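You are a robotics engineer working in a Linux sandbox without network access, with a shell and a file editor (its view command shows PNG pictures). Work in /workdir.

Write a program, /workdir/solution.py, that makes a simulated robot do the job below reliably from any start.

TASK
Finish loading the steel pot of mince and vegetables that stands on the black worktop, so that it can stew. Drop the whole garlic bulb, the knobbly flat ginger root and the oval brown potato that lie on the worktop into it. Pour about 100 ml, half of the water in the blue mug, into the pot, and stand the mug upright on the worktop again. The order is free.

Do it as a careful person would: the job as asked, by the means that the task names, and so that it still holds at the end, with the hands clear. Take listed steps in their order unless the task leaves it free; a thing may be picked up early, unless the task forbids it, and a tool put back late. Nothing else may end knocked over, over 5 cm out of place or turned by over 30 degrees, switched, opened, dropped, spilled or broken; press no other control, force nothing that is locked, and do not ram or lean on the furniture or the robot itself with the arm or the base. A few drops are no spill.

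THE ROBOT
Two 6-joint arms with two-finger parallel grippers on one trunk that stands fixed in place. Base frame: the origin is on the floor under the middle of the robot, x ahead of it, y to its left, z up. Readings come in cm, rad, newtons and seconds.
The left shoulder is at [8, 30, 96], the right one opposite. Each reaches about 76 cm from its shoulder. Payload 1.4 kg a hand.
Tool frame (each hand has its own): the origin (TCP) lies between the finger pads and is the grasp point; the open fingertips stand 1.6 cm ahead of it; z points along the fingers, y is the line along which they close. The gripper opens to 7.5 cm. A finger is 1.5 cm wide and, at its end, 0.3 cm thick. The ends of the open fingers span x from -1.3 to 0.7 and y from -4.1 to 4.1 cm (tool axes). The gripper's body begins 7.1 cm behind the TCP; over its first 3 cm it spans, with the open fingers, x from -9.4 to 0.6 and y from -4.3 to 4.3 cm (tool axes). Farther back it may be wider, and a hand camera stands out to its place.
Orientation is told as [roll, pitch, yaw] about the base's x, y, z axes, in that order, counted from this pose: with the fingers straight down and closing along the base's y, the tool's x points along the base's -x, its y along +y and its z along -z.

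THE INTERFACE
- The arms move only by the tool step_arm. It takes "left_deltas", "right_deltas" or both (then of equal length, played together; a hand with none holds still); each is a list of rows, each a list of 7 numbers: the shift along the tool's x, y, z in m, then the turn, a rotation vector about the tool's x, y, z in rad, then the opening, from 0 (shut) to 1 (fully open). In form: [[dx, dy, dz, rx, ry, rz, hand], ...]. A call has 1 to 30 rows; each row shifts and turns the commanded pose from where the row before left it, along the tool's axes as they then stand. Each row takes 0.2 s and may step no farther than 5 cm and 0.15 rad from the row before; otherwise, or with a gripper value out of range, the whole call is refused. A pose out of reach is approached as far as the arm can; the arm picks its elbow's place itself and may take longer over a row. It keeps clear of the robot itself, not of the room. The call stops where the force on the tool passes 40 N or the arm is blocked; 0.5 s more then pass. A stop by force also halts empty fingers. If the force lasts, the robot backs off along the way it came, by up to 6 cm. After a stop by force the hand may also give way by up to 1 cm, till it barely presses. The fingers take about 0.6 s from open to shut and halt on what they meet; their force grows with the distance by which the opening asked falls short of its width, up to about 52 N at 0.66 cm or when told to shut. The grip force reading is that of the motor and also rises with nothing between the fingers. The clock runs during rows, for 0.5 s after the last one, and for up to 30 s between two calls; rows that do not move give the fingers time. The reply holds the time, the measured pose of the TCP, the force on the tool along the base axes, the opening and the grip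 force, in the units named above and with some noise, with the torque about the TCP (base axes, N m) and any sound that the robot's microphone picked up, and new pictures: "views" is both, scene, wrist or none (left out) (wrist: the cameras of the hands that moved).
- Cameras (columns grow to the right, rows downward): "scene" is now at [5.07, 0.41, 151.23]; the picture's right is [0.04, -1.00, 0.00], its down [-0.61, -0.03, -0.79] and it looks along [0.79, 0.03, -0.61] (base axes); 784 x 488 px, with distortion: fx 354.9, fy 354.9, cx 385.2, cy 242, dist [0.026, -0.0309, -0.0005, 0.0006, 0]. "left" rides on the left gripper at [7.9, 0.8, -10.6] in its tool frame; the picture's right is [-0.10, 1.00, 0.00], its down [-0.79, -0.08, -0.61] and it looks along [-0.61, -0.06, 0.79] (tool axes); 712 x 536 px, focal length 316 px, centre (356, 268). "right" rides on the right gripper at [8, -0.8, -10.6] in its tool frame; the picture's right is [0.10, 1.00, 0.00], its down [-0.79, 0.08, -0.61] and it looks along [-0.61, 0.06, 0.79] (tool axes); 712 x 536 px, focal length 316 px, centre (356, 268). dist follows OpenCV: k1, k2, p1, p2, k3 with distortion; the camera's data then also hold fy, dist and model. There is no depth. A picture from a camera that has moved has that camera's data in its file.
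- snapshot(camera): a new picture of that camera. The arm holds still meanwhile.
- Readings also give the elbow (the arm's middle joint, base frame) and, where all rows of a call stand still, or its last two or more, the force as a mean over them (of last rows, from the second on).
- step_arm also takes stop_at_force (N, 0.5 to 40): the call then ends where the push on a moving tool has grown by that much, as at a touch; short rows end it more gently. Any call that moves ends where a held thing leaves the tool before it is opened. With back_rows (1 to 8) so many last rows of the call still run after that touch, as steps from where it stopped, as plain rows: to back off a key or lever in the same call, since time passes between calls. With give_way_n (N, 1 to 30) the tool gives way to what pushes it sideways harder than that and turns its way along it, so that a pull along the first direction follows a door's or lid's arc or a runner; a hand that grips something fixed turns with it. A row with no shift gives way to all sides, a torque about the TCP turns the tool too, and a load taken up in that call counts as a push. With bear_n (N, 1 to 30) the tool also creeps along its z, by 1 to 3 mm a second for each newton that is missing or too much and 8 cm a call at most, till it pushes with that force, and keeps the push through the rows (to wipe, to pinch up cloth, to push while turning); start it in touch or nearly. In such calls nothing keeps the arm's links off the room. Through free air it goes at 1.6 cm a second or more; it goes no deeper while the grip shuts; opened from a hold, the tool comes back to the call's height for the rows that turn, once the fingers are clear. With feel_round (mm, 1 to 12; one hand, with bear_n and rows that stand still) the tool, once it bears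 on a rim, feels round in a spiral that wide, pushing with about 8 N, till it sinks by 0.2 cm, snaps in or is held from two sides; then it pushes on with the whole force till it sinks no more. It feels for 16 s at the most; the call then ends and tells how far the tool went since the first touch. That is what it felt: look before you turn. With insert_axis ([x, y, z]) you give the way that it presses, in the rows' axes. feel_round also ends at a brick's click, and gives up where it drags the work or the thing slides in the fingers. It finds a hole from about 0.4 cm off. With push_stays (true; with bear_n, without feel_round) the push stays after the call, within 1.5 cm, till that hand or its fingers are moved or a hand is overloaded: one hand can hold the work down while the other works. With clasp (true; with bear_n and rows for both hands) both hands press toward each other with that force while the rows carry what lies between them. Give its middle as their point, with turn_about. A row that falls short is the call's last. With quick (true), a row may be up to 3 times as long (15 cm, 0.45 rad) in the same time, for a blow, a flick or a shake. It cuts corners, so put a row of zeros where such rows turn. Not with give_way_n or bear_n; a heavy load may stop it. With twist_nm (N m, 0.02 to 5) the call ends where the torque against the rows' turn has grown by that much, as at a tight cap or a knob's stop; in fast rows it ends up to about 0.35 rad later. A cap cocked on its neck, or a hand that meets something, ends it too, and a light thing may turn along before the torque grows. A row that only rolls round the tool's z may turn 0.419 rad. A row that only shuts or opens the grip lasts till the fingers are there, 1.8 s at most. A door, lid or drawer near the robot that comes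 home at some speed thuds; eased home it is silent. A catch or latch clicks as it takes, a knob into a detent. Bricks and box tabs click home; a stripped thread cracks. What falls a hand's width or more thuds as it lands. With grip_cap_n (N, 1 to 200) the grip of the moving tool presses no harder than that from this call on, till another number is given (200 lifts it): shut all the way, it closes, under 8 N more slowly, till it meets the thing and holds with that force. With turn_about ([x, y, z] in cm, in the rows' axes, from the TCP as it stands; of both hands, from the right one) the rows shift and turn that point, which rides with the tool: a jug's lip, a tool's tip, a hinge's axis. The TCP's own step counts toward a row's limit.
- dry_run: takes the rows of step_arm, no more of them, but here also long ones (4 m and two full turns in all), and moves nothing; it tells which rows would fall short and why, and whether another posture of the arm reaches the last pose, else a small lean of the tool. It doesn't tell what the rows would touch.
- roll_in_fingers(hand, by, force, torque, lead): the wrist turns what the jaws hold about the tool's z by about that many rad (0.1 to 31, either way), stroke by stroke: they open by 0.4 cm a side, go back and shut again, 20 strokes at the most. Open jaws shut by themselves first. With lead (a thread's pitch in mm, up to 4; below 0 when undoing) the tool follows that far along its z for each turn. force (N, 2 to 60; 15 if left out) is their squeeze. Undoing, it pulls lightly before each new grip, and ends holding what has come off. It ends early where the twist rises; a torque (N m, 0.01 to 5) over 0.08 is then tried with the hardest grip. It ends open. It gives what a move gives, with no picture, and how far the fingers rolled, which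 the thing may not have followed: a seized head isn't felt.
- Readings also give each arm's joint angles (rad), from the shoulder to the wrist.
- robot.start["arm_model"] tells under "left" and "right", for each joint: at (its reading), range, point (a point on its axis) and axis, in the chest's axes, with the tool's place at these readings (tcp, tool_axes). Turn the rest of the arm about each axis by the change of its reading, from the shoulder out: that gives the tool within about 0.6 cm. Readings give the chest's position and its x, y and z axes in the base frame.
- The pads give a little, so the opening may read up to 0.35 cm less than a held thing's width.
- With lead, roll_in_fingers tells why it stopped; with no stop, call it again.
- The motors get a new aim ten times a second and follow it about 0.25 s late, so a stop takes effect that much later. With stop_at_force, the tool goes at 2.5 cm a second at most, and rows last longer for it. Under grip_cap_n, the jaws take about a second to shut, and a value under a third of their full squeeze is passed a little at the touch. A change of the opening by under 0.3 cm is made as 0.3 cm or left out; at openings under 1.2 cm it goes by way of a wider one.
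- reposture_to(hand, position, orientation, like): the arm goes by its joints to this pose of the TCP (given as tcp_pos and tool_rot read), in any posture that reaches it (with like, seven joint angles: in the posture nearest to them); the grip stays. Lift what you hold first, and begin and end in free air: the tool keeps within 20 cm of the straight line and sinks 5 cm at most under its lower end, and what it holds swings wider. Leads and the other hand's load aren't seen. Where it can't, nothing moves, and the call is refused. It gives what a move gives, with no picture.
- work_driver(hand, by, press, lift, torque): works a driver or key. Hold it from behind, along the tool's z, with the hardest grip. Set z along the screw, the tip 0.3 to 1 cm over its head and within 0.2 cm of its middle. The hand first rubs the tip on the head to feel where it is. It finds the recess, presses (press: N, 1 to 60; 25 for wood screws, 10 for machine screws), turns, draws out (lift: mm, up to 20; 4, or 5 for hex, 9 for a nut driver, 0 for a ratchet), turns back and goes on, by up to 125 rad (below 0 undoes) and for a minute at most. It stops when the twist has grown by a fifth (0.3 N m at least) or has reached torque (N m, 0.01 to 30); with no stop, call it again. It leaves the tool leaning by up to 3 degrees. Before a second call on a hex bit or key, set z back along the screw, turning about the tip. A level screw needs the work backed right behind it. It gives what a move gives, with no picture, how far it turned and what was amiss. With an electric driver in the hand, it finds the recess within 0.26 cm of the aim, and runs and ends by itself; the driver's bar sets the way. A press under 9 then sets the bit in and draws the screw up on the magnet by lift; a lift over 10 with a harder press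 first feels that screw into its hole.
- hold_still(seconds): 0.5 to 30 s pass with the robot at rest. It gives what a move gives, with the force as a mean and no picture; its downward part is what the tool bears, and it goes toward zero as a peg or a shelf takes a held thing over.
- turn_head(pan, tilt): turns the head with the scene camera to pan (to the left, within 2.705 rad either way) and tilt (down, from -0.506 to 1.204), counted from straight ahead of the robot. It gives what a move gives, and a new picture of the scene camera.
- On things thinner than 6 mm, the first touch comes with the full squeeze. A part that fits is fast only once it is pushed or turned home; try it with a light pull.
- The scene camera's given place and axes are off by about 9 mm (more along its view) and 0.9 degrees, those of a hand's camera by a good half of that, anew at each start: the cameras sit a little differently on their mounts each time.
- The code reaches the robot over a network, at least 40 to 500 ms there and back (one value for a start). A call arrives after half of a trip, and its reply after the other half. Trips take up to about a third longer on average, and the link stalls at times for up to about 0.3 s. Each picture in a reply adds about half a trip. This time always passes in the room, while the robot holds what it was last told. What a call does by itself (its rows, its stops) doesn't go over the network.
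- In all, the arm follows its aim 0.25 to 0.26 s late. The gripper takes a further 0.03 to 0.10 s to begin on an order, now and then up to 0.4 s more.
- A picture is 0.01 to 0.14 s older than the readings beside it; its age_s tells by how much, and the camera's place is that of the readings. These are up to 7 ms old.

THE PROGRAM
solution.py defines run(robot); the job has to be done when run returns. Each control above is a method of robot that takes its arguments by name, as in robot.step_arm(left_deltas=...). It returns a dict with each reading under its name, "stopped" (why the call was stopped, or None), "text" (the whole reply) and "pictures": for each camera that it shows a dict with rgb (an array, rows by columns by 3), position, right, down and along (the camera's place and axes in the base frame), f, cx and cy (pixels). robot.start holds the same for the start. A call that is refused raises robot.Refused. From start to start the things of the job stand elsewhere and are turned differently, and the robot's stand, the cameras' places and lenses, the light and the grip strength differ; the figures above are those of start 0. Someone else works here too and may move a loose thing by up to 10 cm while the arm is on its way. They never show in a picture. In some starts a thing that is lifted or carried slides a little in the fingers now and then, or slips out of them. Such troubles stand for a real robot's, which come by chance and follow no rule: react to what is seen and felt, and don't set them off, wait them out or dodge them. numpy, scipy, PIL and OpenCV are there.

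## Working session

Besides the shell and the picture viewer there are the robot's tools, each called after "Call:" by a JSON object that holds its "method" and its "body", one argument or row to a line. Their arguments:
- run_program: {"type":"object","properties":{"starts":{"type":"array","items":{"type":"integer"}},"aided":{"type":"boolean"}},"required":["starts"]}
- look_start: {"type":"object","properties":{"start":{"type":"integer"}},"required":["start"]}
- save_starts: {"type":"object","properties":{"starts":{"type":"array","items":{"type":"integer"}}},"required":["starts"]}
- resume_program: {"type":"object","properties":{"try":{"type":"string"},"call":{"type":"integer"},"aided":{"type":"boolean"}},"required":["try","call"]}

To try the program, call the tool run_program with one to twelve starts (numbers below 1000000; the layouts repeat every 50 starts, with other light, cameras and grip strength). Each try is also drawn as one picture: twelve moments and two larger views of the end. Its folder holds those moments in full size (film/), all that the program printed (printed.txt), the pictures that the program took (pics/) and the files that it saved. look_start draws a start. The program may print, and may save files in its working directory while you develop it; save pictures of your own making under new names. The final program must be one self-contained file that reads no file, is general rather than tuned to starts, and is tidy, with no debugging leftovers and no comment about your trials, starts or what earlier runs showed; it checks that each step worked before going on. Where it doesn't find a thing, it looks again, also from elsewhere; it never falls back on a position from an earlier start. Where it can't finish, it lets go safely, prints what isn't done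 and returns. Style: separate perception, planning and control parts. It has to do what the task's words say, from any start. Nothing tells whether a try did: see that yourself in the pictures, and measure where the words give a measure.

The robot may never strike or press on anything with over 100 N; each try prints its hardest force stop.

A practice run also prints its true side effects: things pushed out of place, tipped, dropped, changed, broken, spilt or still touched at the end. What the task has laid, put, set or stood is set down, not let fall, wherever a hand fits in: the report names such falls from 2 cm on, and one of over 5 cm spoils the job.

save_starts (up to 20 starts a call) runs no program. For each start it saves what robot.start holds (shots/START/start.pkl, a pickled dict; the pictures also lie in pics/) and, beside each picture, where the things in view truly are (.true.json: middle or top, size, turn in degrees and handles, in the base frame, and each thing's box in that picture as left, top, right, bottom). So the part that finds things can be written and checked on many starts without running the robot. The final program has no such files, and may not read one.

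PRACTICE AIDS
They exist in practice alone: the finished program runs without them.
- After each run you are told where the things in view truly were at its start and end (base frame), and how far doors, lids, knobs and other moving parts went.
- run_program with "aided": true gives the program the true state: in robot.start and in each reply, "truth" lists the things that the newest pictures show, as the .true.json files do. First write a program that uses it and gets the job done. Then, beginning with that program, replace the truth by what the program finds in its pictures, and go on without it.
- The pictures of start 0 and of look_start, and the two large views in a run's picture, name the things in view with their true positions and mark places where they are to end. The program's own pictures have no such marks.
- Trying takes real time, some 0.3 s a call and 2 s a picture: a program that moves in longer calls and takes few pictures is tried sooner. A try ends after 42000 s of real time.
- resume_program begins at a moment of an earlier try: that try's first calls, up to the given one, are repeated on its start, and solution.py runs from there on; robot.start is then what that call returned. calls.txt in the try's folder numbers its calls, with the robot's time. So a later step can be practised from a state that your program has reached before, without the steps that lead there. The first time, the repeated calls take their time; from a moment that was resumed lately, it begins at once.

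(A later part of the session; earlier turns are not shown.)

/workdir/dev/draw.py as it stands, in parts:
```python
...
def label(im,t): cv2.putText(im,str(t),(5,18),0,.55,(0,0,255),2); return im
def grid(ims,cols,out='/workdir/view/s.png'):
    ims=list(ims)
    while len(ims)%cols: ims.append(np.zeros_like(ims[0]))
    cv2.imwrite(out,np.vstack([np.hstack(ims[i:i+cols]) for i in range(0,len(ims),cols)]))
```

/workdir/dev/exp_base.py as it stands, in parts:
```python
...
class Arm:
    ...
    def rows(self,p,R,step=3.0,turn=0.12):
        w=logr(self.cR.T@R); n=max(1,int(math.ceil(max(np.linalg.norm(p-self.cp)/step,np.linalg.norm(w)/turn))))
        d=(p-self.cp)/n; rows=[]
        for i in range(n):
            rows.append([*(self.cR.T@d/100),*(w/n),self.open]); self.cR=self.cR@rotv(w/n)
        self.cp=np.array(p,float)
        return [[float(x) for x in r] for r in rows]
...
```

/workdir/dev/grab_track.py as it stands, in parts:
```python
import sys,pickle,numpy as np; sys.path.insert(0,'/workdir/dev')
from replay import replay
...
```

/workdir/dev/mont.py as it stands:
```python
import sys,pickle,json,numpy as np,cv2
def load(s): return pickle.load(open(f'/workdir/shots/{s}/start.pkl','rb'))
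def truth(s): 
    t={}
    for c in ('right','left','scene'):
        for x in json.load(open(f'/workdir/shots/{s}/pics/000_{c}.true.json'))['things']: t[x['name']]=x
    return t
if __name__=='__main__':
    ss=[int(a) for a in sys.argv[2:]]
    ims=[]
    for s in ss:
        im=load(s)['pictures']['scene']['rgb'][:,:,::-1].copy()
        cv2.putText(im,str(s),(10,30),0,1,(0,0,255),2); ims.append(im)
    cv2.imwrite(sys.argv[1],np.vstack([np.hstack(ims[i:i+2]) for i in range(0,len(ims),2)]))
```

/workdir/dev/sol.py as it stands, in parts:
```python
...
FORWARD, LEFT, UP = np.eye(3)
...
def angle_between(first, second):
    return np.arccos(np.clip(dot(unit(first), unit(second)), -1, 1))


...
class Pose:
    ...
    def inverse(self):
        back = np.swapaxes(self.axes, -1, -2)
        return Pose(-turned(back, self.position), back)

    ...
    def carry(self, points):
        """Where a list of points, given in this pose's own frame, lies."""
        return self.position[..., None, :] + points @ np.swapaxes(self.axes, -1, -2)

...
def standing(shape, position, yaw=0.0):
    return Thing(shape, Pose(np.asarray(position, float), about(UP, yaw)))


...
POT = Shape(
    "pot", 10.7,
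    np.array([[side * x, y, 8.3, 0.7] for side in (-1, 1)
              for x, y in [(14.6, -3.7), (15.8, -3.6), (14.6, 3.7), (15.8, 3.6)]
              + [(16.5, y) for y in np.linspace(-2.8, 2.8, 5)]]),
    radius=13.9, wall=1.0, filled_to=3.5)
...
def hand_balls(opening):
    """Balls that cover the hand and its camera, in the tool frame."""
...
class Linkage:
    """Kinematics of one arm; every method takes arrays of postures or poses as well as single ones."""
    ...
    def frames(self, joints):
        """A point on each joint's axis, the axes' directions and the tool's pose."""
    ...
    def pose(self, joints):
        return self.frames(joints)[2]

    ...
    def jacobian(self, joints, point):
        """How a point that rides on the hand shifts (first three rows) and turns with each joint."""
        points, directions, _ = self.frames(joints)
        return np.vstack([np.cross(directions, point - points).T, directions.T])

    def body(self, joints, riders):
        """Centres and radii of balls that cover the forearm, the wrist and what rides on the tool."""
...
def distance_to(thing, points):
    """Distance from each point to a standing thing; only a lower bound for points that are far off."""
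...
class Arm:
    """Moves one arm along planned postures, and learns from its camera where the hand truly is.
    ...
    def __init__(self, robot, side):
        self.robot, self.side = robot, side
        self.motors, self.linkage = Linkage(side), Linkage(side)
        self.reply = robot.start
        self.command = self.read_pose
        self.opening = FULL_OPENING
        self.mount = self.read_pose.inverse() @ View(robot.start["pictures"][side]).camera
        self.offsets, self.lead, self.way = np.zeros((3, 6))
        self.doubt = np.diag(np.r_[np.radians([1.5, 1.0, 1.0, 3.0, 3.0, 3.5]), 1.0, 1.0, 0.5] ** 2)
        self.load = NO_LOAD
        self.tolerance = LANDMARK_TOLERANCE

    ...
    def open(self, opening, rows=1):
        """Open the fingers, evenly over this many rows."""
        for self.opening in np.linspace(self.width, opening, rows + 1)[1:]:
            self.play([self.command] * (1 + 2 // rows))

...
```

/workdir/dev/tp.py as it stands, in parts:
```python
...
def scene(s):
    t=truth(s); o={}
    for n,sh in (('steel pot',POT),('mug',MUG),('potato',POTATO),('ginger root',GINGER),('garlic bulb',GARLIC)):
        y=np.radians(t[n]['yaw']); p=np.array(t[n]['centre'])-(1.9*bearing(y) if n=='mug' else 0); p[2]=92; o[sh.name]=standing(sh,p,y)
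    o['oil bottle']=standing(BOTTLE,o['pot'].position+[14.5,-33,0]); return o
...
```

```bash
cd /workdir; cat > /tmp/c.py <<'E'
import sys,pickle; sys.path.insert(0,'/workdir/dev')
from sol import *
np.set_printoptions(suppress=True,precision=1,linewidth=200)
off={0:None}
import re
ims=[]
for s,pot,ids in((0,(63.9,10),(121,163,169,171,172)),(4,(56,10),(114,118,120)),(6,(56,17.1),(103,110,159,163))):
    T={t['i']:t for t in pickle.load(open(f'/workdir/runs/008_start{s}/track.pkl','rb'))}
    L=[l for l in open(f'/workdir/runs/008_start{s}/dbg.txt') if 'learn r' in l]
    S=[l for l in open(f'/workdir/runs/008_start{s}/dbg.txt') if 'survey' in l][0]
    P=standing(POT,[*map(float,re.search(r"'pot': \(([\d.]+), ([\d.]+)",S).groups()),92],np.pi/2)
    for i in ids:
        l=[l for l in L if int(l[1:].split('|')[0])<=i][-1]
        o,b=[np.array(x.split(),float) for x in re.search(r'off \[(.*?)\] base \[(.*?)\]',l).groups()]
        k=Linkage('right'); k.base=k.base+b; q=T[i]['q']+np.radians(o)
        c,r=k.body(q,hand_balls(1.0)); g=distance_to(P,c)-r; j=g.argmin()
        print(s,i,'gap %.1f'%g[j],'ball',k.pose(q).inverse().carry(c[j][None])[0],r[j],'at',c[j]-P.position,'pitch',np.degrees(angle_between(k.pose(q).z,-UP)).round())
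    start,calls=pickle.load(open(f'/workdir/runs/008_start{s}/calls.pkl','rb'))
    for i in {0:(122,170),4:(115,119),6:(111,160)}[s]:
        p=calls[i-1][2]['pictures']; im=(p.get('right') or p['scene'])['rgb'][:,:,::-1]
        if 'scene' in p: im=im[60:330,200:560]
        ims.append(cv2.putText(cv2.resize(np.ascontiguousarray(im),(534,402)),f'{s} {i}',(5,20),0,.6,(0,0,255),2))
cv2.imwrite('/workdir/view/s.png',np.vstack([np.hstack(ims[:3]),np.hstack(ims[3:])]))
E
python3 /tmp/c.py
```

```text
0 121 gap 3.6 ball [  8.7  -0.  -11.6] 2.5 at [ -7.1 -16.1  15.6] pitch 79.0
0 163 gap 7.1 ball [  8.7   0.  -11.6] 2.5 at [-13.5 -17.1  16.2] pitch 72.0
0 169 gap 0.8 ball [  8.7   0.  -11.6] 2.5 at [ -9.2 -13.7  12.7] pitch 78.0
0 171 gap 0.5 ball [  8.7   0.  -11.6] 2.5 at [ -9.3 -13.5  12.3] pitch 80.0
0 172 gap 3.8 ball [  8.7   0.  -11.6] 2.5 at [ -9.5 -14.6  15.9] pitch 86.0
4 114 gap 3.5 ball [  8.7   0.  -11.6] 2.5 at [-16.3  -1.2  16.2] pitch 67.0
4 118 gap 1.7 ball [  8.7   0.  -11.6] 2.5 at [-16.1  -1.4  14.2] pitch 80.0
4 120 gap 1.8 ball [  8.7   0.  -11.6] 2.5 at [-16.1  -1.6  14.4] pitch 85.0
6 103 gap 4.0 ball [  8.7  -0.  -11.6] 2.5 at [-19.   -3.6  14.2] pitch 71.0
6 110 gap 1.9 ball [  8.7   0.  -11.6] 2.5 at [-18.1  -3.2   8.6] pitch 79.0
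6 159 gap 2.5 ball [  8.7   0.  -11.6] 2.5 at [-17.3  -4.6  13.7] pitch 81.0
6 163 gap 3.0 ball [  8.7  -0.  -11.6] 2.5 at [-17.5  -4.8  14.2] pitch 87.0
```

View /workdir/view/s.png

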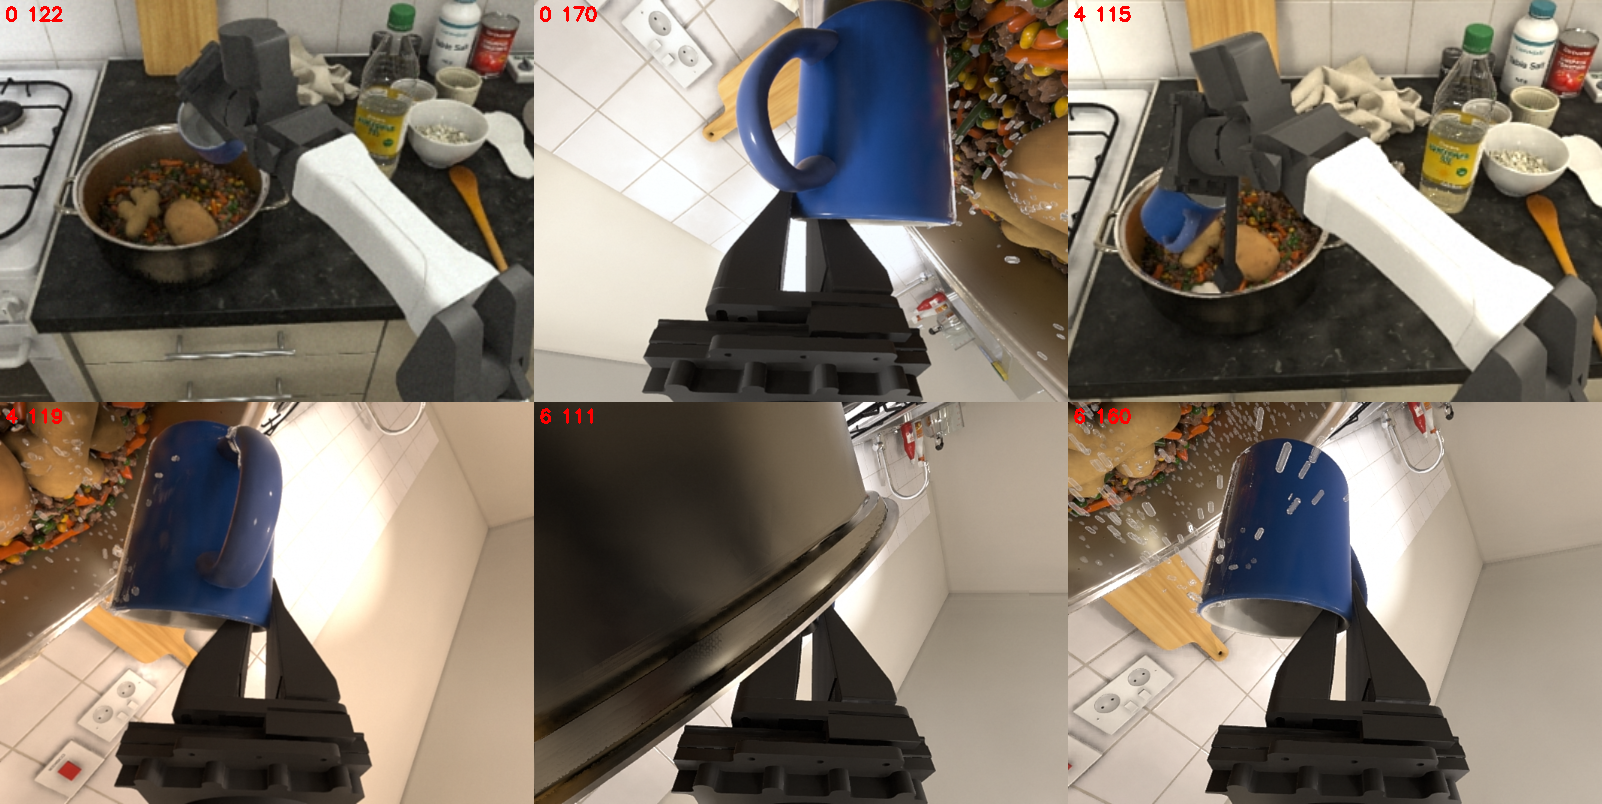

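```bash
cd /workdir; cat > dev/fitsag.py <<'E'
import pickle,sys,glob; sys.path.insert(0,'/workdir/dev')
from sol import *
np.set_printoptions(suppress=True,precision=2,linewidth=200)
L=Linkage('right'); rows=[]
for f in sorted(glob.glob('/workdir/runs/*/track.pkl')):
    T=pickle.load(open(f,'rb')); bad=False
    for k,t in enumerate(T):
        if t['load'][3]==0: bad=False
        if t['stop']: bad=True
        if bad or t['qc'][2]<.58 or t['n']<5: continue
        if t['load'][3]==0 and (t['w']<7 or t['ff']>10): continue
        Lk=Linkage(t['side']); p=Lk.pose(t['q']).carry(t['load'][None,:3])[0]; lever=-Lk.jacobian(t['q'],p)[2]
        pts,dirs,pose=Lk.frames(t['q'])
        reach=[-np.cross(dirs,x-pts)[:,2] for x in (pts[2],pts[3],pose.carry(np.array([[-4.4,0,-10.]]))[0])]
        rows.append((f[14:25],t['i'],t['q']-t['qc'],lever,t['load'][3],t['way'],t['q'],reach))
dq=np.degrees([r[2] for r in rows]); lev=np.array([r[3] for r in rows]); m=np.array([r[4] for r in rows]); way=np.array([r[5] for r in rows]); run=np.array([r[0] for r in rows])
for j in range(6):
    for name,sel in (('free',m==0),('load',m>0)):
        if name=='free': A=np.c_[np.ones(sel.sum()),-way[sel,j]]
        else: A=np.c_[np.degrees(lev[sel,j]*m[sel]*.0981/Arm.STIFFNESS[j]),-way[sel,j]]
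        x=np.linalg.lstsq(A,dq[sel,j],rcond=None)[0]; print(j,name,sel.sum(),x,'res sd %.2f'%np.std(dq[sel,j]-A@x))
for r,d in zip(rows,dq):
    if r[4]>0: print(r[0],r[1],'m %.2f'%r[4],'lever',r[3][1:4].round(0),'model',np.degrees(r[3]*r[4]*.0981/Arm.STIFFNESS)[1:4].round(1),'obs',d[1:4].round(1),'way',r[5][1:4].round(0),'elbow',np.degrees(r[6][2]).round())
E
python3 dev/fitsag.py; python3 - <<'E'
import sys; sys.path.insert(0,'/workdir/dev')
from mont import *
import numpy as np, json,glob
for s in range(20):
    t=json.load(open(glob.glob(f'/workdir/shots/{s}/pics/*scene.true.json')[0])); t=t['things'] if isinstance(t,dict) else t
    d={x['name']:x for x in t}; p=np.array(d['steel pot']['centre'][:2]); m=np.array(d['mug']['centre'][:2])
    print(s,p,m,d['mug']['yaw'],'pot R %.0f L %.0f'%(np.hypot(*(p-[8,-30])),np.hypot(*(p-[8,30]))),'mug R %.0f L %.0f'%(np.hypot(*(m-[8,-30])),np.hypot(*(m-[8,30]))))
E
```

```text
0 free 80 [0.06 0.28] res sd 0.34
0 load 48 [0.   0.12] res sd 0.18
1 free 80 [0.08 0.37] res sd 0.41
1 load 48 [1.12 0.72] res sd 0.70
2 free 80 [-0.1   0.37] res sd 0.44
2 load 48 [1.2  0.31] res sd 0.94
3 free 80 [0.08 0.32] res sd 0.34
3 load 48 [0.96 0.32] res sd 0.70
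4 free 80 [-0.13  0.18] res sd 0.46
4 load 48 [1.49 0.24] res sd 0.38
5 free 80 [-0.01  0.25] res sd 0.26
5 load 48 [1.24 0.23] res sd 0.33
007_start13 62 m 0.51 lever [42. 33.  8.] model [1.5 1.2 2.2] obs [1.1 1.3 2.4] way [ 1. -1.  1.] elbow 71.0
007_start13 65 m 0.51 lever [62. 46. 23.] model [2.2 1.6 6.4] obs [0.9 3.3 6.1] way [ 1. -1. -1.] elbow 43.0
007_start13 67 m 0.51 lever [62. 45. 22.] model [2.2 1.6 6.3] obs [2.7 2.4 5.6] way [-1. -1.  1.] elbow 41.0
007_start13 70 m 0.43 lever [63. 53. 28.] model [1.9 1.6 6.7] obs [3.1 1.3 7.3] way [-1.  1. -1.] elbow 82.0
007_start13 72 m 0.41 lever [63. 53. 28.] model [1.8 1.5 6.4] obs [3.  1.2 7.4] way [-1.  1. -1.] elbow 83.0
007_start13 75 m 0.41 lever [63. 53. 28.] model [1.8 1.5 6.4] obs [3.  1.7 7.2] way [-1.  1. -1.] elbow 84.0
007_start13 78 m 0.41 lever [44. 35. 10.] model [1.2 1.  2.3] obs [0.9 1.1 1.6] way [1. 1. 1.] elbow 70.0
007_start13 82 m 0.41 lever [44. 36. 11.] model [1.2 1.  2.5] obs [1.9 1.1 2.4] way [-1.  1. -1.] elbow 79.0
007_start13 102 m 0.44 lever [42. 33.  8.] model [1.3 1.  2. ] obs [1.1 1.2 1.9] way [ 1. -1.  1.] elbow 73.0
007_start13 105 m 0.44 lever [62. 49. 24.] model [1.9 1.5 5.9] obs [1.2 1.5 6.8] way [ 1.  1. -1.] elbow 66.0
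007_start13 109 m 0.43 lever [62. 51. 26.] model [1.9 1.5 6.3] obs [3.1 0.9 6.6] way [-1.  1. -1.] elbow 80.0
007_start13 112 m 0.43 lever [43. 34. 10.] model [1.3 1.  2.3] obs [0.6 1.3 1.5] way [1. 1. 1.] elbow 73.0
007_start13 116 m 0.43 lever [43. 34.  9.] model [1.3 1.  2.1] obs [0.8 0.8 2. ] way [ 1.  1. -1.] elbow 74.0
007_start13 135 m 0.44 lever [42. 32.  8.] model [1.3 1.  1.9] obs [1.1 1.1 1.8] way [ 1. -1.  1.] elbow 73.0
007_start13 138 m 0.44 lever [62. 50. 25.] model [1.9 1.5 6.1] obs [1.4 1.4 6.6] way [ 1. -1. -1.] elbow 66.0
007_start13 140 m 0.44 lever [62. 50. 24.] model [1.9 1.5 6.1] obs [3.4 0.8 6.4] way [-1.  1. -1.] elbow 68.0
007_start13 142 m 0.43 lever [63. 52. 27.] model [1.9 1.6 6.5] obs [3.1 0.7 7.4] way [-1.  1. -1.] elbow 81.0
007_start13 145 m 0.41 lever [62. 53. 28.] model [1.8 1.5 6.5] obs [2.6 0.8 6.4] way [-1.  1. -1.] elbow 98.0
007_start13 148 m 0.41 lever [62. 53. 28.] model [1.8 1.5 6.5] obs [2.1 0.9 5. ] way [-1.  1. -1.] elbow 98.0
007_start13 150 m 0.41 lever [61. 51. 27.] model [1.7 1.5 6.3] obs [0.9 0.5 4.9] way [ 1.  1. -1.] elbow 103.0
007_start13 152 m 0.41 lever [42. 46. 21.] model [1.2 1.3 4.8] obs [1.4 0.8 2.9] way [-1.  1.  1.] elbow 111.0
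007_start13 154 m 0.41 lever [42. 46. 21.] model [1.2 1.3 4.8] obs [0.9 0.4 4.4] way [ 1.  1. -1.] elbow 113.0
007_start13 156 m 0.41 lever [42. 46. 21.] model [1.2 1.3 4.8] obs [0.5 0.9 4. ] way [ 1.  1. -1.] elbow 116.0
008_start0/ 115 m 0.51 lever [58. 41. 16.] model [2.1 1.4 4.5] obs [3.7 0.5 4.3] way [-1.  1.  1.] elbow 53.0
008_start0/ 121 m 0.51 lever [68. 48. 24.] model [2.4 1.7 6.9] obs [2.7 0.9 6.6] way [ 1. -1. -1.] elbow 37.0
008_start0/ 157 m 0.50 lever [58. 42. 17.] model [2.1 1.5 4.9] obs [3.9 2.2 4.5] way [-1.  1.  1.] elbow 64.0
008_start0/ 163 m 0.50 lever [62. 45. 21.] model [2.2 1.6 5.8] obs [2.2 2.4 6.4] way [ 1. -1. -1.] elbow 48.0
008_start0/ 166 m 0.50 lever [63. 46. 22.] model [2.2 1.6 6.2] obs [4.2 0.4 5.3] way [ 1. -1.  1.] elbow 47.0
008_start0/ 171 m 0.41 lever [67. 45. 20.] model [1.9 1.3 4.6] obs [3.  3.6 6.1] way [-0. -1. -1.] elbow 37.0
008_start4/ 111 m 0.51 lever [49. 38. 13.] model [1.7 1.3 3.6] obs [1.9 1.3 3.4] way [-0. -1.  1.] elbow 70.0
008_start4/ 114 m 0.51 lever [64. 46. 22.] model [2.3 1.6 6.3] obs [0.8 2.8 5.5] way [ 1. -1. -1.] elbow 39.0
008_start4/ 117 m 0.51 lever [64. 46. 22.] model [2.3 1.6 6.3] obs [2.2 0.6 6. ] way [ 1. -1.  1.] elbow 35.0
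008_start4/ 118 m 0.43 lever [64. 50. 25.] model [1.9 1.5 6. ] obs [3.6 0.8 6.8] way [-1.  1. -1.] elbow 72.0
008_start4/ 120 m 0.41 lever [64. 51. 25.] model [1.8 1.4 5.8] obs [3.1 0.8 6.7] way [-1.  1. -1.] elbow 77.0
008_start6/ 98 m 0.51 lever [42. 35. 10.] model [1.5 1.2 2.8] obs [1.5 1.9 2.2] way [ 1. -1.  1.] elbow 83.0
008_start6/ 103 m 0.51 lever [66. 48. 24.] model [2.4 1.7 6.7] obs [-0.2  5.   5.2] way [ 1. -1. -1.] elbow 41.0
008_start6/ 110 m 0.43 lever [68. 51. 26.] model [2.  1.5 6.2] obs [1.1 3.3 6.8] way [ 1. -0. -1.] elbow 68.0
008_start6/ 115 m 0.43 lever [42. 32.  7.] model [1.3 1.  1.6] obs [1.3 1.7 0.8] way [-1.  1. -1.] elbow 70.0
008_start6/ 117 m 0.43 lever [42. 31.  7.] model [1.3 0.9 1.6] obs [1.2 0.9 1. ] way [-1.  1. -1.] elbow 69.0
008_start6/ 121 m 0.43 lever [42. 33.  8.] model [1.3 1.  2. ] obs [2.  1.  2.6] way [-1.  1. -1.] elbow 77.0
008_start6/ 149 m 0.48 lever [41. 35. 10.] model [1.4 1.2 2.6] obs [1.4 2.2 2.1] way [ 1. -1.  1.] elbow 83.0
008_start6/ 154 m 0.48 lever [66. 48. 24.] model [2.2 1.6 6.4] obs [0.  4.5 5.4] way [ 1.  1. -1.] elbow 41.0
008_start6/ 159 m 0.43 lever [67. 51. 25.] model [2.  1.5 6.1] obs [2.6 2.9 6.6] way [-1.  1. -1.] elbow 61.0
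008_start6/ 161 m 0.41 lever [67. 51. 26.] model [1.9 1.5 5.9] obs [2.8 1.9 6.9] way [-1.  1. -1.] elbow 66.0
008_start6/ 164 m 0.41 lever [66. 52. 26.] model [1.9 1.5 6. ] obs [2.7 2.  6.5] way [-1.  1. -1.] elbow 70.0
008_start6/ 168 m 0.41 lever [42. 34. 10.] model [1.2 1.  2.2] obs [0.5 1.7 1.6] way [1. 1. 1.] elbow 75.0
008_start6/ 170 m 0.41 lever [42. 35. 10.] model [1.2 1.  2.3] obs [1.4 1.1 2.1] way [ 0.  1. -1.] elbow 79.0
008_start6/ 172 m 0.41 lever [42. 35. 10.] model [1.2 1.  2.2] obs [1.9 0.9 2.2] way [-1.  1. -1.] elbow 82.0
0 [63.9 10. ] [ 64.9 -16.5] -96.0 pot R 69 L 59 mug R 58 L 73
1 [56.   1.9] [ 47.2 -36.2] -151.0 pot R 58 L 56 mug R 40 L 77
2 [54.4 10. ] [ 49.6 -25.2] -171.0 pot R 61 L 51 mug R 42 L 69
3 [51.   1.2] [ 50.1 -36.4] -45.0 pot R 53 L 52 mug R 43 L 79
4 [56. 10.] [ 55.3 -25.2] 166.0 pot R 62 L 52 mug R 48 L 73
5 [51.   3.9] [ 51.6 -25.5] 7.0 pot R 55 L 50 mug R 44 L 71
6 [56.  17.1] [ 49.9 -19.4] 65.0 pot R 67 L 50 mug R 43 L 65
7 [56.   3.4] [ 57.  -30.1] -15.0 pot R 58 L 55 mug R 49 L 78
8 [56.   6.8] [ 56.4 -24.3] 123.0 pot R 60 L 53 mug R 49 L 73
9 [56.   8.5] [ 51.6 -17.6] -93.0 pot R 62 L 53 mug R 45 L 65
10 [53.7  5. ] [ 54.1 -29.5] 1.0 pot R 58 L 52 mug R 46 L 75
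11 [56.   6.4] [ 49.9 -30. ] 135.0 pot R 60 L 53 mug R 42 L 73
12 [56.   1.6] [ 54.9 -30.4] -82.0 pot R 57 L 56 mug R 47 L 76
13 [50.1  5. ] [ 49.2 -22.1] -105.0 pot R 55 L 49 mug R 42 L 66
14 [66.   7.1] [ 64.5 -26.3] -131.0 pot R 69 L 62 mug R 57 L 80
15 [56.   6.2] [ 54.5 -19.7] 97.0 pot R 60 L 54 mug R 48 L 68
16 [56. 10.] [ 56.6 -21. ] -17.0 pot R 62 L 52 mug R 49 L 70
17 [56.   7.9] [ 51.  -28.4] -138.0 pot R 61 L 53 mug R 43 L 73
18 [66.  16.1] [ 67.  -18.6] -11.0 pot R 74 L 60 mug R 60 L 76
19 [56.   6.7] [ 51.6 -29.8] -160.0 pot R 60 L 53 mug R 44 L 74
```

```bash
cd /workdir; ls; wc -l src/*.py; ls runs dev
```

```text
dev
pics
runs
shots
solution.py
src
src_v1
start0
view
   16 src/00_head.py
  102 src/10_geometry.py
  129 src/20_things.py
  106 src/30_robot.py
  482 src/40_perception.py
  285 src/50_planning.py
  197 src/60_control.py
  404 src/70_job.py
 1721 total
dev:
blk.py
build.py
draw.py
e1.py
e2.py
e3.py
e4.py
exp_base.py
fitfood.py
fitsag.py
grab_held.py
grab_track.py
held7.pkl
kin.py
lv.py
mont.py
obs.pkl
press.py
rec.py
replay.py
sheet.py
sol.py
spy.py
t1.py
t2.py
th.py
tp.py
tpot.py
ts.py
vis.py
vis2.py

runs:
002_start0
003_start13
004_start12
004_start2
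004_start4
005_start13
006_start13
007_start13
008_start0
008_start4
008_start6
009_start13
010_start4
```

```bash
cd /workdir; cat src/00_head.py src/10_geometry.py src/20_things.py src/30_robot.py
```

```text
"""Load a stew pot: put in the garlic, the ginger and the potato, and pour in 100 ml from the mug.

The parts, in order: geometry, models of the things and of the robot, perception, planning, control
and the job itself. Lengths are in cm, angles in rad and volumes in ml, all in the base frame.
"""
import math
from dataclasses import dataclass, replace
from functools import cached_property

import cv2
import numpy as np
from scipy import ndimage
from scipy.optimize import brentq, least_squares
from scipy.spatial.transform import Rotation


# ======================================================================================
# Geometry
# ======================================================================================

FORWARD, LEFT, UP = np.eye(3)
TURN = 2 * math.pi


def length(vectors):
    return np.linalg.norm(vectors, axis=-1)


def unit(vectors):
    return vectors / np.maximum(length(vectors), 1e-9)[..., None]


def dot(first, second):
    return (first * second).sum(-1)


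def level_part(vectors):
    return vectors * np.array([1.0, 1.0, 0.0])


def bearing(angles):
    """Level unit vectors at these angles from straight ahead."""
    angles = np.asarray(angles, float)
    return np.stack([np.cos(angles), np.sin(angles), np.zeros_like(angles)], -1)


def azimuth(vectors):
    return np.arctan2(vectors[..., 1], vectors[..., 0])


def angle_between(first, second):
    return np.arccos(np.clip(dot(unit(first), unit(second)), -1, 1))


def round_angles(count):
    return np.arange(count) * TURN / count


def rotation(vectors):
    vectors = np.array(vectors, float)
    return Rotation.from_rotvec(vectors.reshape(-1, 3)).as_matrix().reshape(vectors.shape + (3,))


def about(axis, angles):
    return rotation(axis * np.asarray(angles, float)[..., None])


def rotation_vector(matrix):
    return Rotation.from_matrix(matrix).as_rotvec()


def turned(matrices, vectors):
    return (matrices @ np.asarray(vectors, float)[..., None])[..., 0]


def combinations(*values):
    """Every combination of the given values, as one flat array for each argument."""
    return [grid.ravel() for grid in np.meshgrid(*values, indexing="ij")]


def ramp(values, low, high):
    """0 up to low, 1 from high on, and straight in between."""
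    return np.clip((values - low) / (high - low), 0, 1)


@dataclass(frozen=True)
class Pose:
    """A place with its axes (the matrix's columns), or an array of such."""
    position: np.ndarray
    axes: np.ndarray

    def __matmul__(self, other):
        return Pose(self.position + turned(self.axes, other.position), self.axes @ other.axes)

    def __getitem__(self, index):
        return Pose(self.position[index], self.axes[index])

    def inverse(self):
        back = np.swapaxes(self.axes, -1, -2)
        return Pose(-turned(back, self.position), back)

    def shifted(self, shift):
        position = self.position + shift
        return Pose(position, np.broadcast_to(self.axes, position.shape + (3,)))

    def carry(self, points):
        """Where a list of points, given in this pose's own frame, lies."""
        return self.position[..., None, :] + points @ np.swapaxes(self.axes, -1, -2)

    @property
    def z(self):
        return self.axes[..., 2]


def chain(first, last, count):
    return np.linspace(first, last, count)


# ======================================================================================
# Models of the things
# ======================================================================================

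WORKTOP_Z = 92.0
NO_BALLS = np.zeros((0, 4))


@dataclass(frozen=True, eq=False)
class Shape:
    """Balls (x, y, z, radius) over the thing's foot, and for a vessel its round wall."""
    name: str
    height: float
    balls: np.ndarray
    radius: float = 0.0
    wall: float = 0.0
    filled_to: float = 0.0
    colour: str = ""
    is_round: bool = True


@dataclass(frozen=True, eq=False)
class Food(Shape):
    """A food, with the point and the width at which it is gripped along its own y."""
    grip_point: tuple = (0.0, 0.0, 0.0)
    grip_width: float = 0.0


@dataclass(frozen=True, eq=False)
class Thing:
    shape: Shape
    pose: Pose

    @property
    def position(self):
        return self.pose.position

    @property
    def top(self):
        return self.position + self.shape.height * self.pose.z

    @cached_property
    def balls(self):
        return np.c_[self.pose.carry(self.shape.balls[:, :3]), self.shape.balls[:, 3]]


def standing(shape, position, yaw=0.0):
    return Thing(shape, Pose(np.asarray(position, float), about(UP, yaw)))


def overturned(food):
    x, y, z = food.grip_point
    return replace(food, balls=food.balls * [1, -1, -1, 1] + [0, 0, food.height, 0],
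                   grip_point=(x, -y, food.height - z))


GARLIC = Food(
    "garlic bulb", 5.1,
    np.vstack([np.c_[0.62 * bearing(round_angles(6))[:, :2], np.full((6, 2), 2.12)],
               [[0, 0, 3.3, 1.1], [0, 0, 4.7, 0.4]]]),
    colour="white", grip_point=(0, 0, 2.2), grip_width=5.4)
POTATO = Food(
    "potato", 5.3,
    np.array([[-1.67, -0.69, 2.2, 2.38], [-1.34, 1.21, 2.62, 2.04], [1.5, -0.36, 2.85, 2.66],
              [0.63, 0.52, 3.05, 2.46], [-2.02, 0.29, 2.32, 2.46], [2.0, -0.13, 2.98, 2.34],
              [-0.24, -0.51, 2.56, 2.69], [-0.6, 1.06, 2.82, 2.15], [-2.45, -0.51, 2.4, 1.95],
              [-2.18, 0.65, 2.4, 2.22], [2.27, -0.58, 2.92, 2.14], [1.85, 0.66, 3.05, 2.01]]),
    colour="tan", is_round=False, grip_point=(-0.3, 0, 2.6), grip_width=6.4)
GINGER = Food(
    "ginger root", 2.8,
    np.vstack([[[-3.5, -0.59, 1.38, 1.16]],
               chain([-2.55, -0.68, 1.38, 1.36], [0.68, -0.46, 1.38, 1.26], 4),
               chain([1.5, -0.55, 1.38, 1.33], [3.15, -0.73, 1.38, 1.46], 3),
               chain([-0.79, 0.57, 1.38, 1.23], [0.17, 2.08, 1.38, 1.2], 3),
               chain([2.38, 0.62, 1.38, 0.71], [3.61, 1.5, 1.38, 1.04], 3),
               chain([0.7, -1.73, 1.38, 0.84], [0.8, -2.3, 1.38, 0.97], 2)]),
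    colour="tan", is_round=False, grip_point=(-2.8, -0.66, 1.38), grip_width=2.7)
FOODS = (POTATO, GINGER, GARLIC)

POT = Shape(
    "pot", 10.7,
    np.array([[side * x, y, 8.3, 0.7] for side in (-1, 1)
              for x, y in [(14.6, -3.7), (15.8, -3.6), (14.6, 3.7), (15.8, 3.6)]
              + [(16.5, y) for y in np.linspace(-2.8, 2.8, 5)]]),
    radius=13.9, wall=1.0, filled_to=3.5)
MUG = Shape(
    "mug", 9.5,
    np.array([[x, 0, z, 0.7] for x, z in [(4.4, 7.6), (5.4, 7.8), (6.4, 7.3), (7.0, 6.3), (7.0, 5.1),
                                          (6.5, 4.0), (5.6, 3.1), (4.5, 2.6)]]),
    radius=3.9, wall=0.4, filled_to=5.5, colour="blue")
BOTTLE = Shape("oil bottle", 27.3, NO_BALLS, radius=4.4, wall=4.4, filled_to=27.3)

MUG_WHITE_RADIUS = 3.72
MUG_FOOT = (3.5, 0.2)
MUG_INNER_RADIUS = 3.5
MUG_INNER_DEPTH = 8.9
MUG_MASS = 0.3


def water_at_depth(depth):
    """The water in the upright mug when its surface lies this far under the rim."""
    return math.pi * MUG_INNER_RADIUS ** 2 * (MUG_INNER_DEPTH - depth)


def depth_of_water(water):
    return MUG_INNER_DEPTH - water / (math.pi * MUG_INNER_RADIUS ** 2)


def water_kept(tilt):
    """The most water that stays in the mug at this tilt."""
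    across = np.linspace(-MUG_INNER_RADIUS, MUG_INNER_RADIUS, 201)
    chord = 2 * np.sqrt(MUG_INNER_RADIUS ** 2 - across ** 2)
    column = np.maximum(MUG_INNER_DEPTH - (across + MUG_INNER_RADIUS) * math.tan(tilt), 0)
    return float((chord * column).sum() * (across[1] - across[0]))


def tilt_keeping(water):
    return brentq(lambda tilt: water_kept(tilt) - np.clip(water, 10, 330), 0, 1.5)


def carried_balls(thing):
    """Balls that cover a thing, in its own frame."""
    if thing.shape is not MUG:
        return thing.shape.balls
    ring = 2.9 * bearing(round_angles(10))
    rings = [np.c_[ring + z * UP, np.full(10, 1.1)] for z in (1.0, 4.7, 8.5)]
    return np.vstack(rings + [MUG.balls])


# ======================================================================================
# Model of the robot
# ======================================================================================

FINGERS_DOWN = np.diag([-1.0, 1.0, -1.0])
FULL_OPENING = 7.5
FINGERTIP = np.array([-0.3, 0.0, 1.6])
FINGER_WEDGE = 0.82
OFF_THE_FINGERS = np.array([math.sin(FINGER_WEDGE / 2), 0.0, math.cos(FINGER_WEDGE / 2)])
FINGER_APEX = np.array([0.45, 3.88, 1.55])


def tool_axes(heading, pitch, roll=0.0):
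    """The fingers lean toward the heading by pitch from straight down, then roll about themselves."""
    return about(UP, heading) @ about(-LEFT, pitch) @ FINGERS_DOWN @ about(UP, roll)


def hand_balls(opening):
    """Balls that cover the hand and its camera, in the tool frame."""
    balls = []
    for z, back, radius in [(1.35, -1.3, 0.22), (0.6, -2.1, 0.3), (-0.4, -3.2, 0.42), (-1.6, -4.5, 0.6),
                            (-3.2, -6.4, 0.9), (-5.4, -9.0, 1.35)]:
        count = 3 if z > -1 else 4 if z > -3 else 5
        for x in np.linspace(back + radius, 0.7 - radius, count):
            balls += [[x, side * (opening / 2 + radius), z, radius] for side in (-1, 1)]
    rail = max(3.0, opening / 2 + 0.8, 5.2 - opening / 2)
    balls += [[x, y, -8.4, 2.0] for x in (-8.0, -4.4, -0.8) for y in (-rail, 0, rail)]
    balls += [[-4.4, 0, z, 3.4] for z in (-12.0, -15.5, -19.0)]
    balls += [[x, 0, -12.2, 1.6] for x in (0.5, 3.0, 5.5)] + [[8.7, 0, -11.6, 2.5]]
    return np.array(balls)


class Linkage:
    """Kinematics of one arm; every method takes arrays of postures or poses as well as single ones."""
    SHOULDER_OUT, UPPER_ARM, FOREARM, WRIST_LINK, ELBOW_CRANK = 2.0, 26.4, 25.23, 7.4, 0.2395
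    WRIST_TO_TCP = np.array([4.41, 0.0, 16.67])
    LOWEST = np.array([-1.5, -1.3, 0.52, -1.5, -1.5, -2.0])
    HIGHEST = np.array([1.5, 1.75, 2.95, 1.5, 1.5, 2.0])

    def __init__(self, side):
        self.sign = 1 if side == "left" else -1
        self.base = np.array([6.0, 30.0 * self.sign, 96.0])

    def frames(self, joints):
        """A point on each joint's axis, the axes' directions and the tool's pose."""
        swing, shoulder, elbow, wrist, yaw, roll = np.moveaxis(joints, -1, 0)
        out, normal = bearing(swing), bearing(swing + math.pi / 2)

        def from_upright(angle):
            return np.sin(angle)[..., None] * out + np.cos(angle)[..., None] * UP

        def mixed(first, second, angle):
            return np.cos(angle)[..., None] * first + np.sin(angle)[..., None] * second

        link = from_upright(shoulder + elbow + wrist)
        yaw_axis = from_upright(shoulder + elbow + wrist - math.pi / 2)
        z, y = mixed(link, normal, yaw), mixed(normal, -link, yaw)
        axes = np.stack([mixed(-yaw_axis, -y, roll), mixed(y, -yaw_axis, roll), z], -1)
        at_shoulder = self.base + self.SHOULDER_OUT * out
        at_elbow = at_shoulder + self.UPPER_ARM * from_upright(shoulder)
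        at_wrist = at_elbow + self.FOREARM * from_upright(shoulder + elbow - self.ELBOW_CRANK)
        at_hand = at_wrist + self.WRIST_LINK * link
        points = np.stack([self.base + 0 * out, at_shoulder, at_elbow, at_wrist, at_hand, at_hand], -2)
        directions = np.stack([UP + 0 * out, normal, normal, normal, yaw_axis, -z], -2)
        return points, directions, Pose(at_hand + axes @ self.WRIST_TO_TCP, axes)

    def pose(self, joints):
        return self.frames(joints)[2]

    def joints(self, pose):
        """The posture for a tool pose. Where the pose is too far off, the elbow comes out overstretched."""
        hand = pose.position - pose.axes @ self.WRIST_TO_TCP - self.base
        swing = azimuth(hand)
        out = bearing(swing)
        yaw = np.arcsin(np.clip(dot(pose.z, bearing(swing + math.pi / 2)), -1, 1))
        pitch = np.arctan2(dot(pose.z, out), -pose.z[..., 2])
        under = -np.cos(pitch)[..., None] * out - np.sin(pitch)[..., None] * UP
        roll = np.arctan2(dot(under, pose.axes[..., 1]), dot(under, pose.axes[..., 0]))
        ahead = dot(hand, out) - self.SHOULDER_OUT - self.WRIST_LINK * np.sin(pitch)
        above = hand[..., 2] + self.WRIST_LINK * np.cos(pitch)
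        upper, fore = self.UPPER_ARM, self.FOREARM
        cosine = (ahead ** 2 + above ** 2 - upper ** 2 - fore ** 2) / (2 * upper * fore)
        bend = np.arccos(np.clip(cosine, -1, 1)) - np.sqrt(np.maximum(cosine - 1, 0))
        shoulder = np.arctan2(ahead, above) - np.arctan2(fore * np.sin(bend), upper + fore * np.cos(bend))
        elbow = bend + self.ELBOW_CRANK
        return np.stack([swing, shoulder, elbow, math.pi - pitch - shoulder - elbow, yaw, roll], -1)

    def margin(self, joints):
        """How far the nearest joint is from the end of its useful range; below 0 it is past it."""
        return np.minimum(joints - self.LOWEST, self.HIGHEST - joints).min(-1)

    def jacobian(self, joints, point):
        """How a point that rides on the hand shifts (first three rows) and turns with each joint."""
        points, directions, _ = self.frames(joints)
        return np.vstack([np.cross(directions, point - points).T, directions.T])

    def body(self, joints, riders):
        """Centres and radii of balls that cover the forearm, the wrist and what rides on the tool."""
        points, directions, pose = self.frames(joints)
        elbow, wrist, hand = points[..., 2, :], points[..., 3, :], points[..., 4, :]
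        links = np.stack([(elbow + wrist) / 2, (elbow + 3 * wrist) / 4, wrist,
                          hand + 5.5 * directions[..., 4, :]], -2)
        centres = np.concatenate([pose.carry(riders[:, :3]), links], -2)
        return centres, np.r_[riders[:, 3], 4.0, 4.0, 4.5, 3.8]
```

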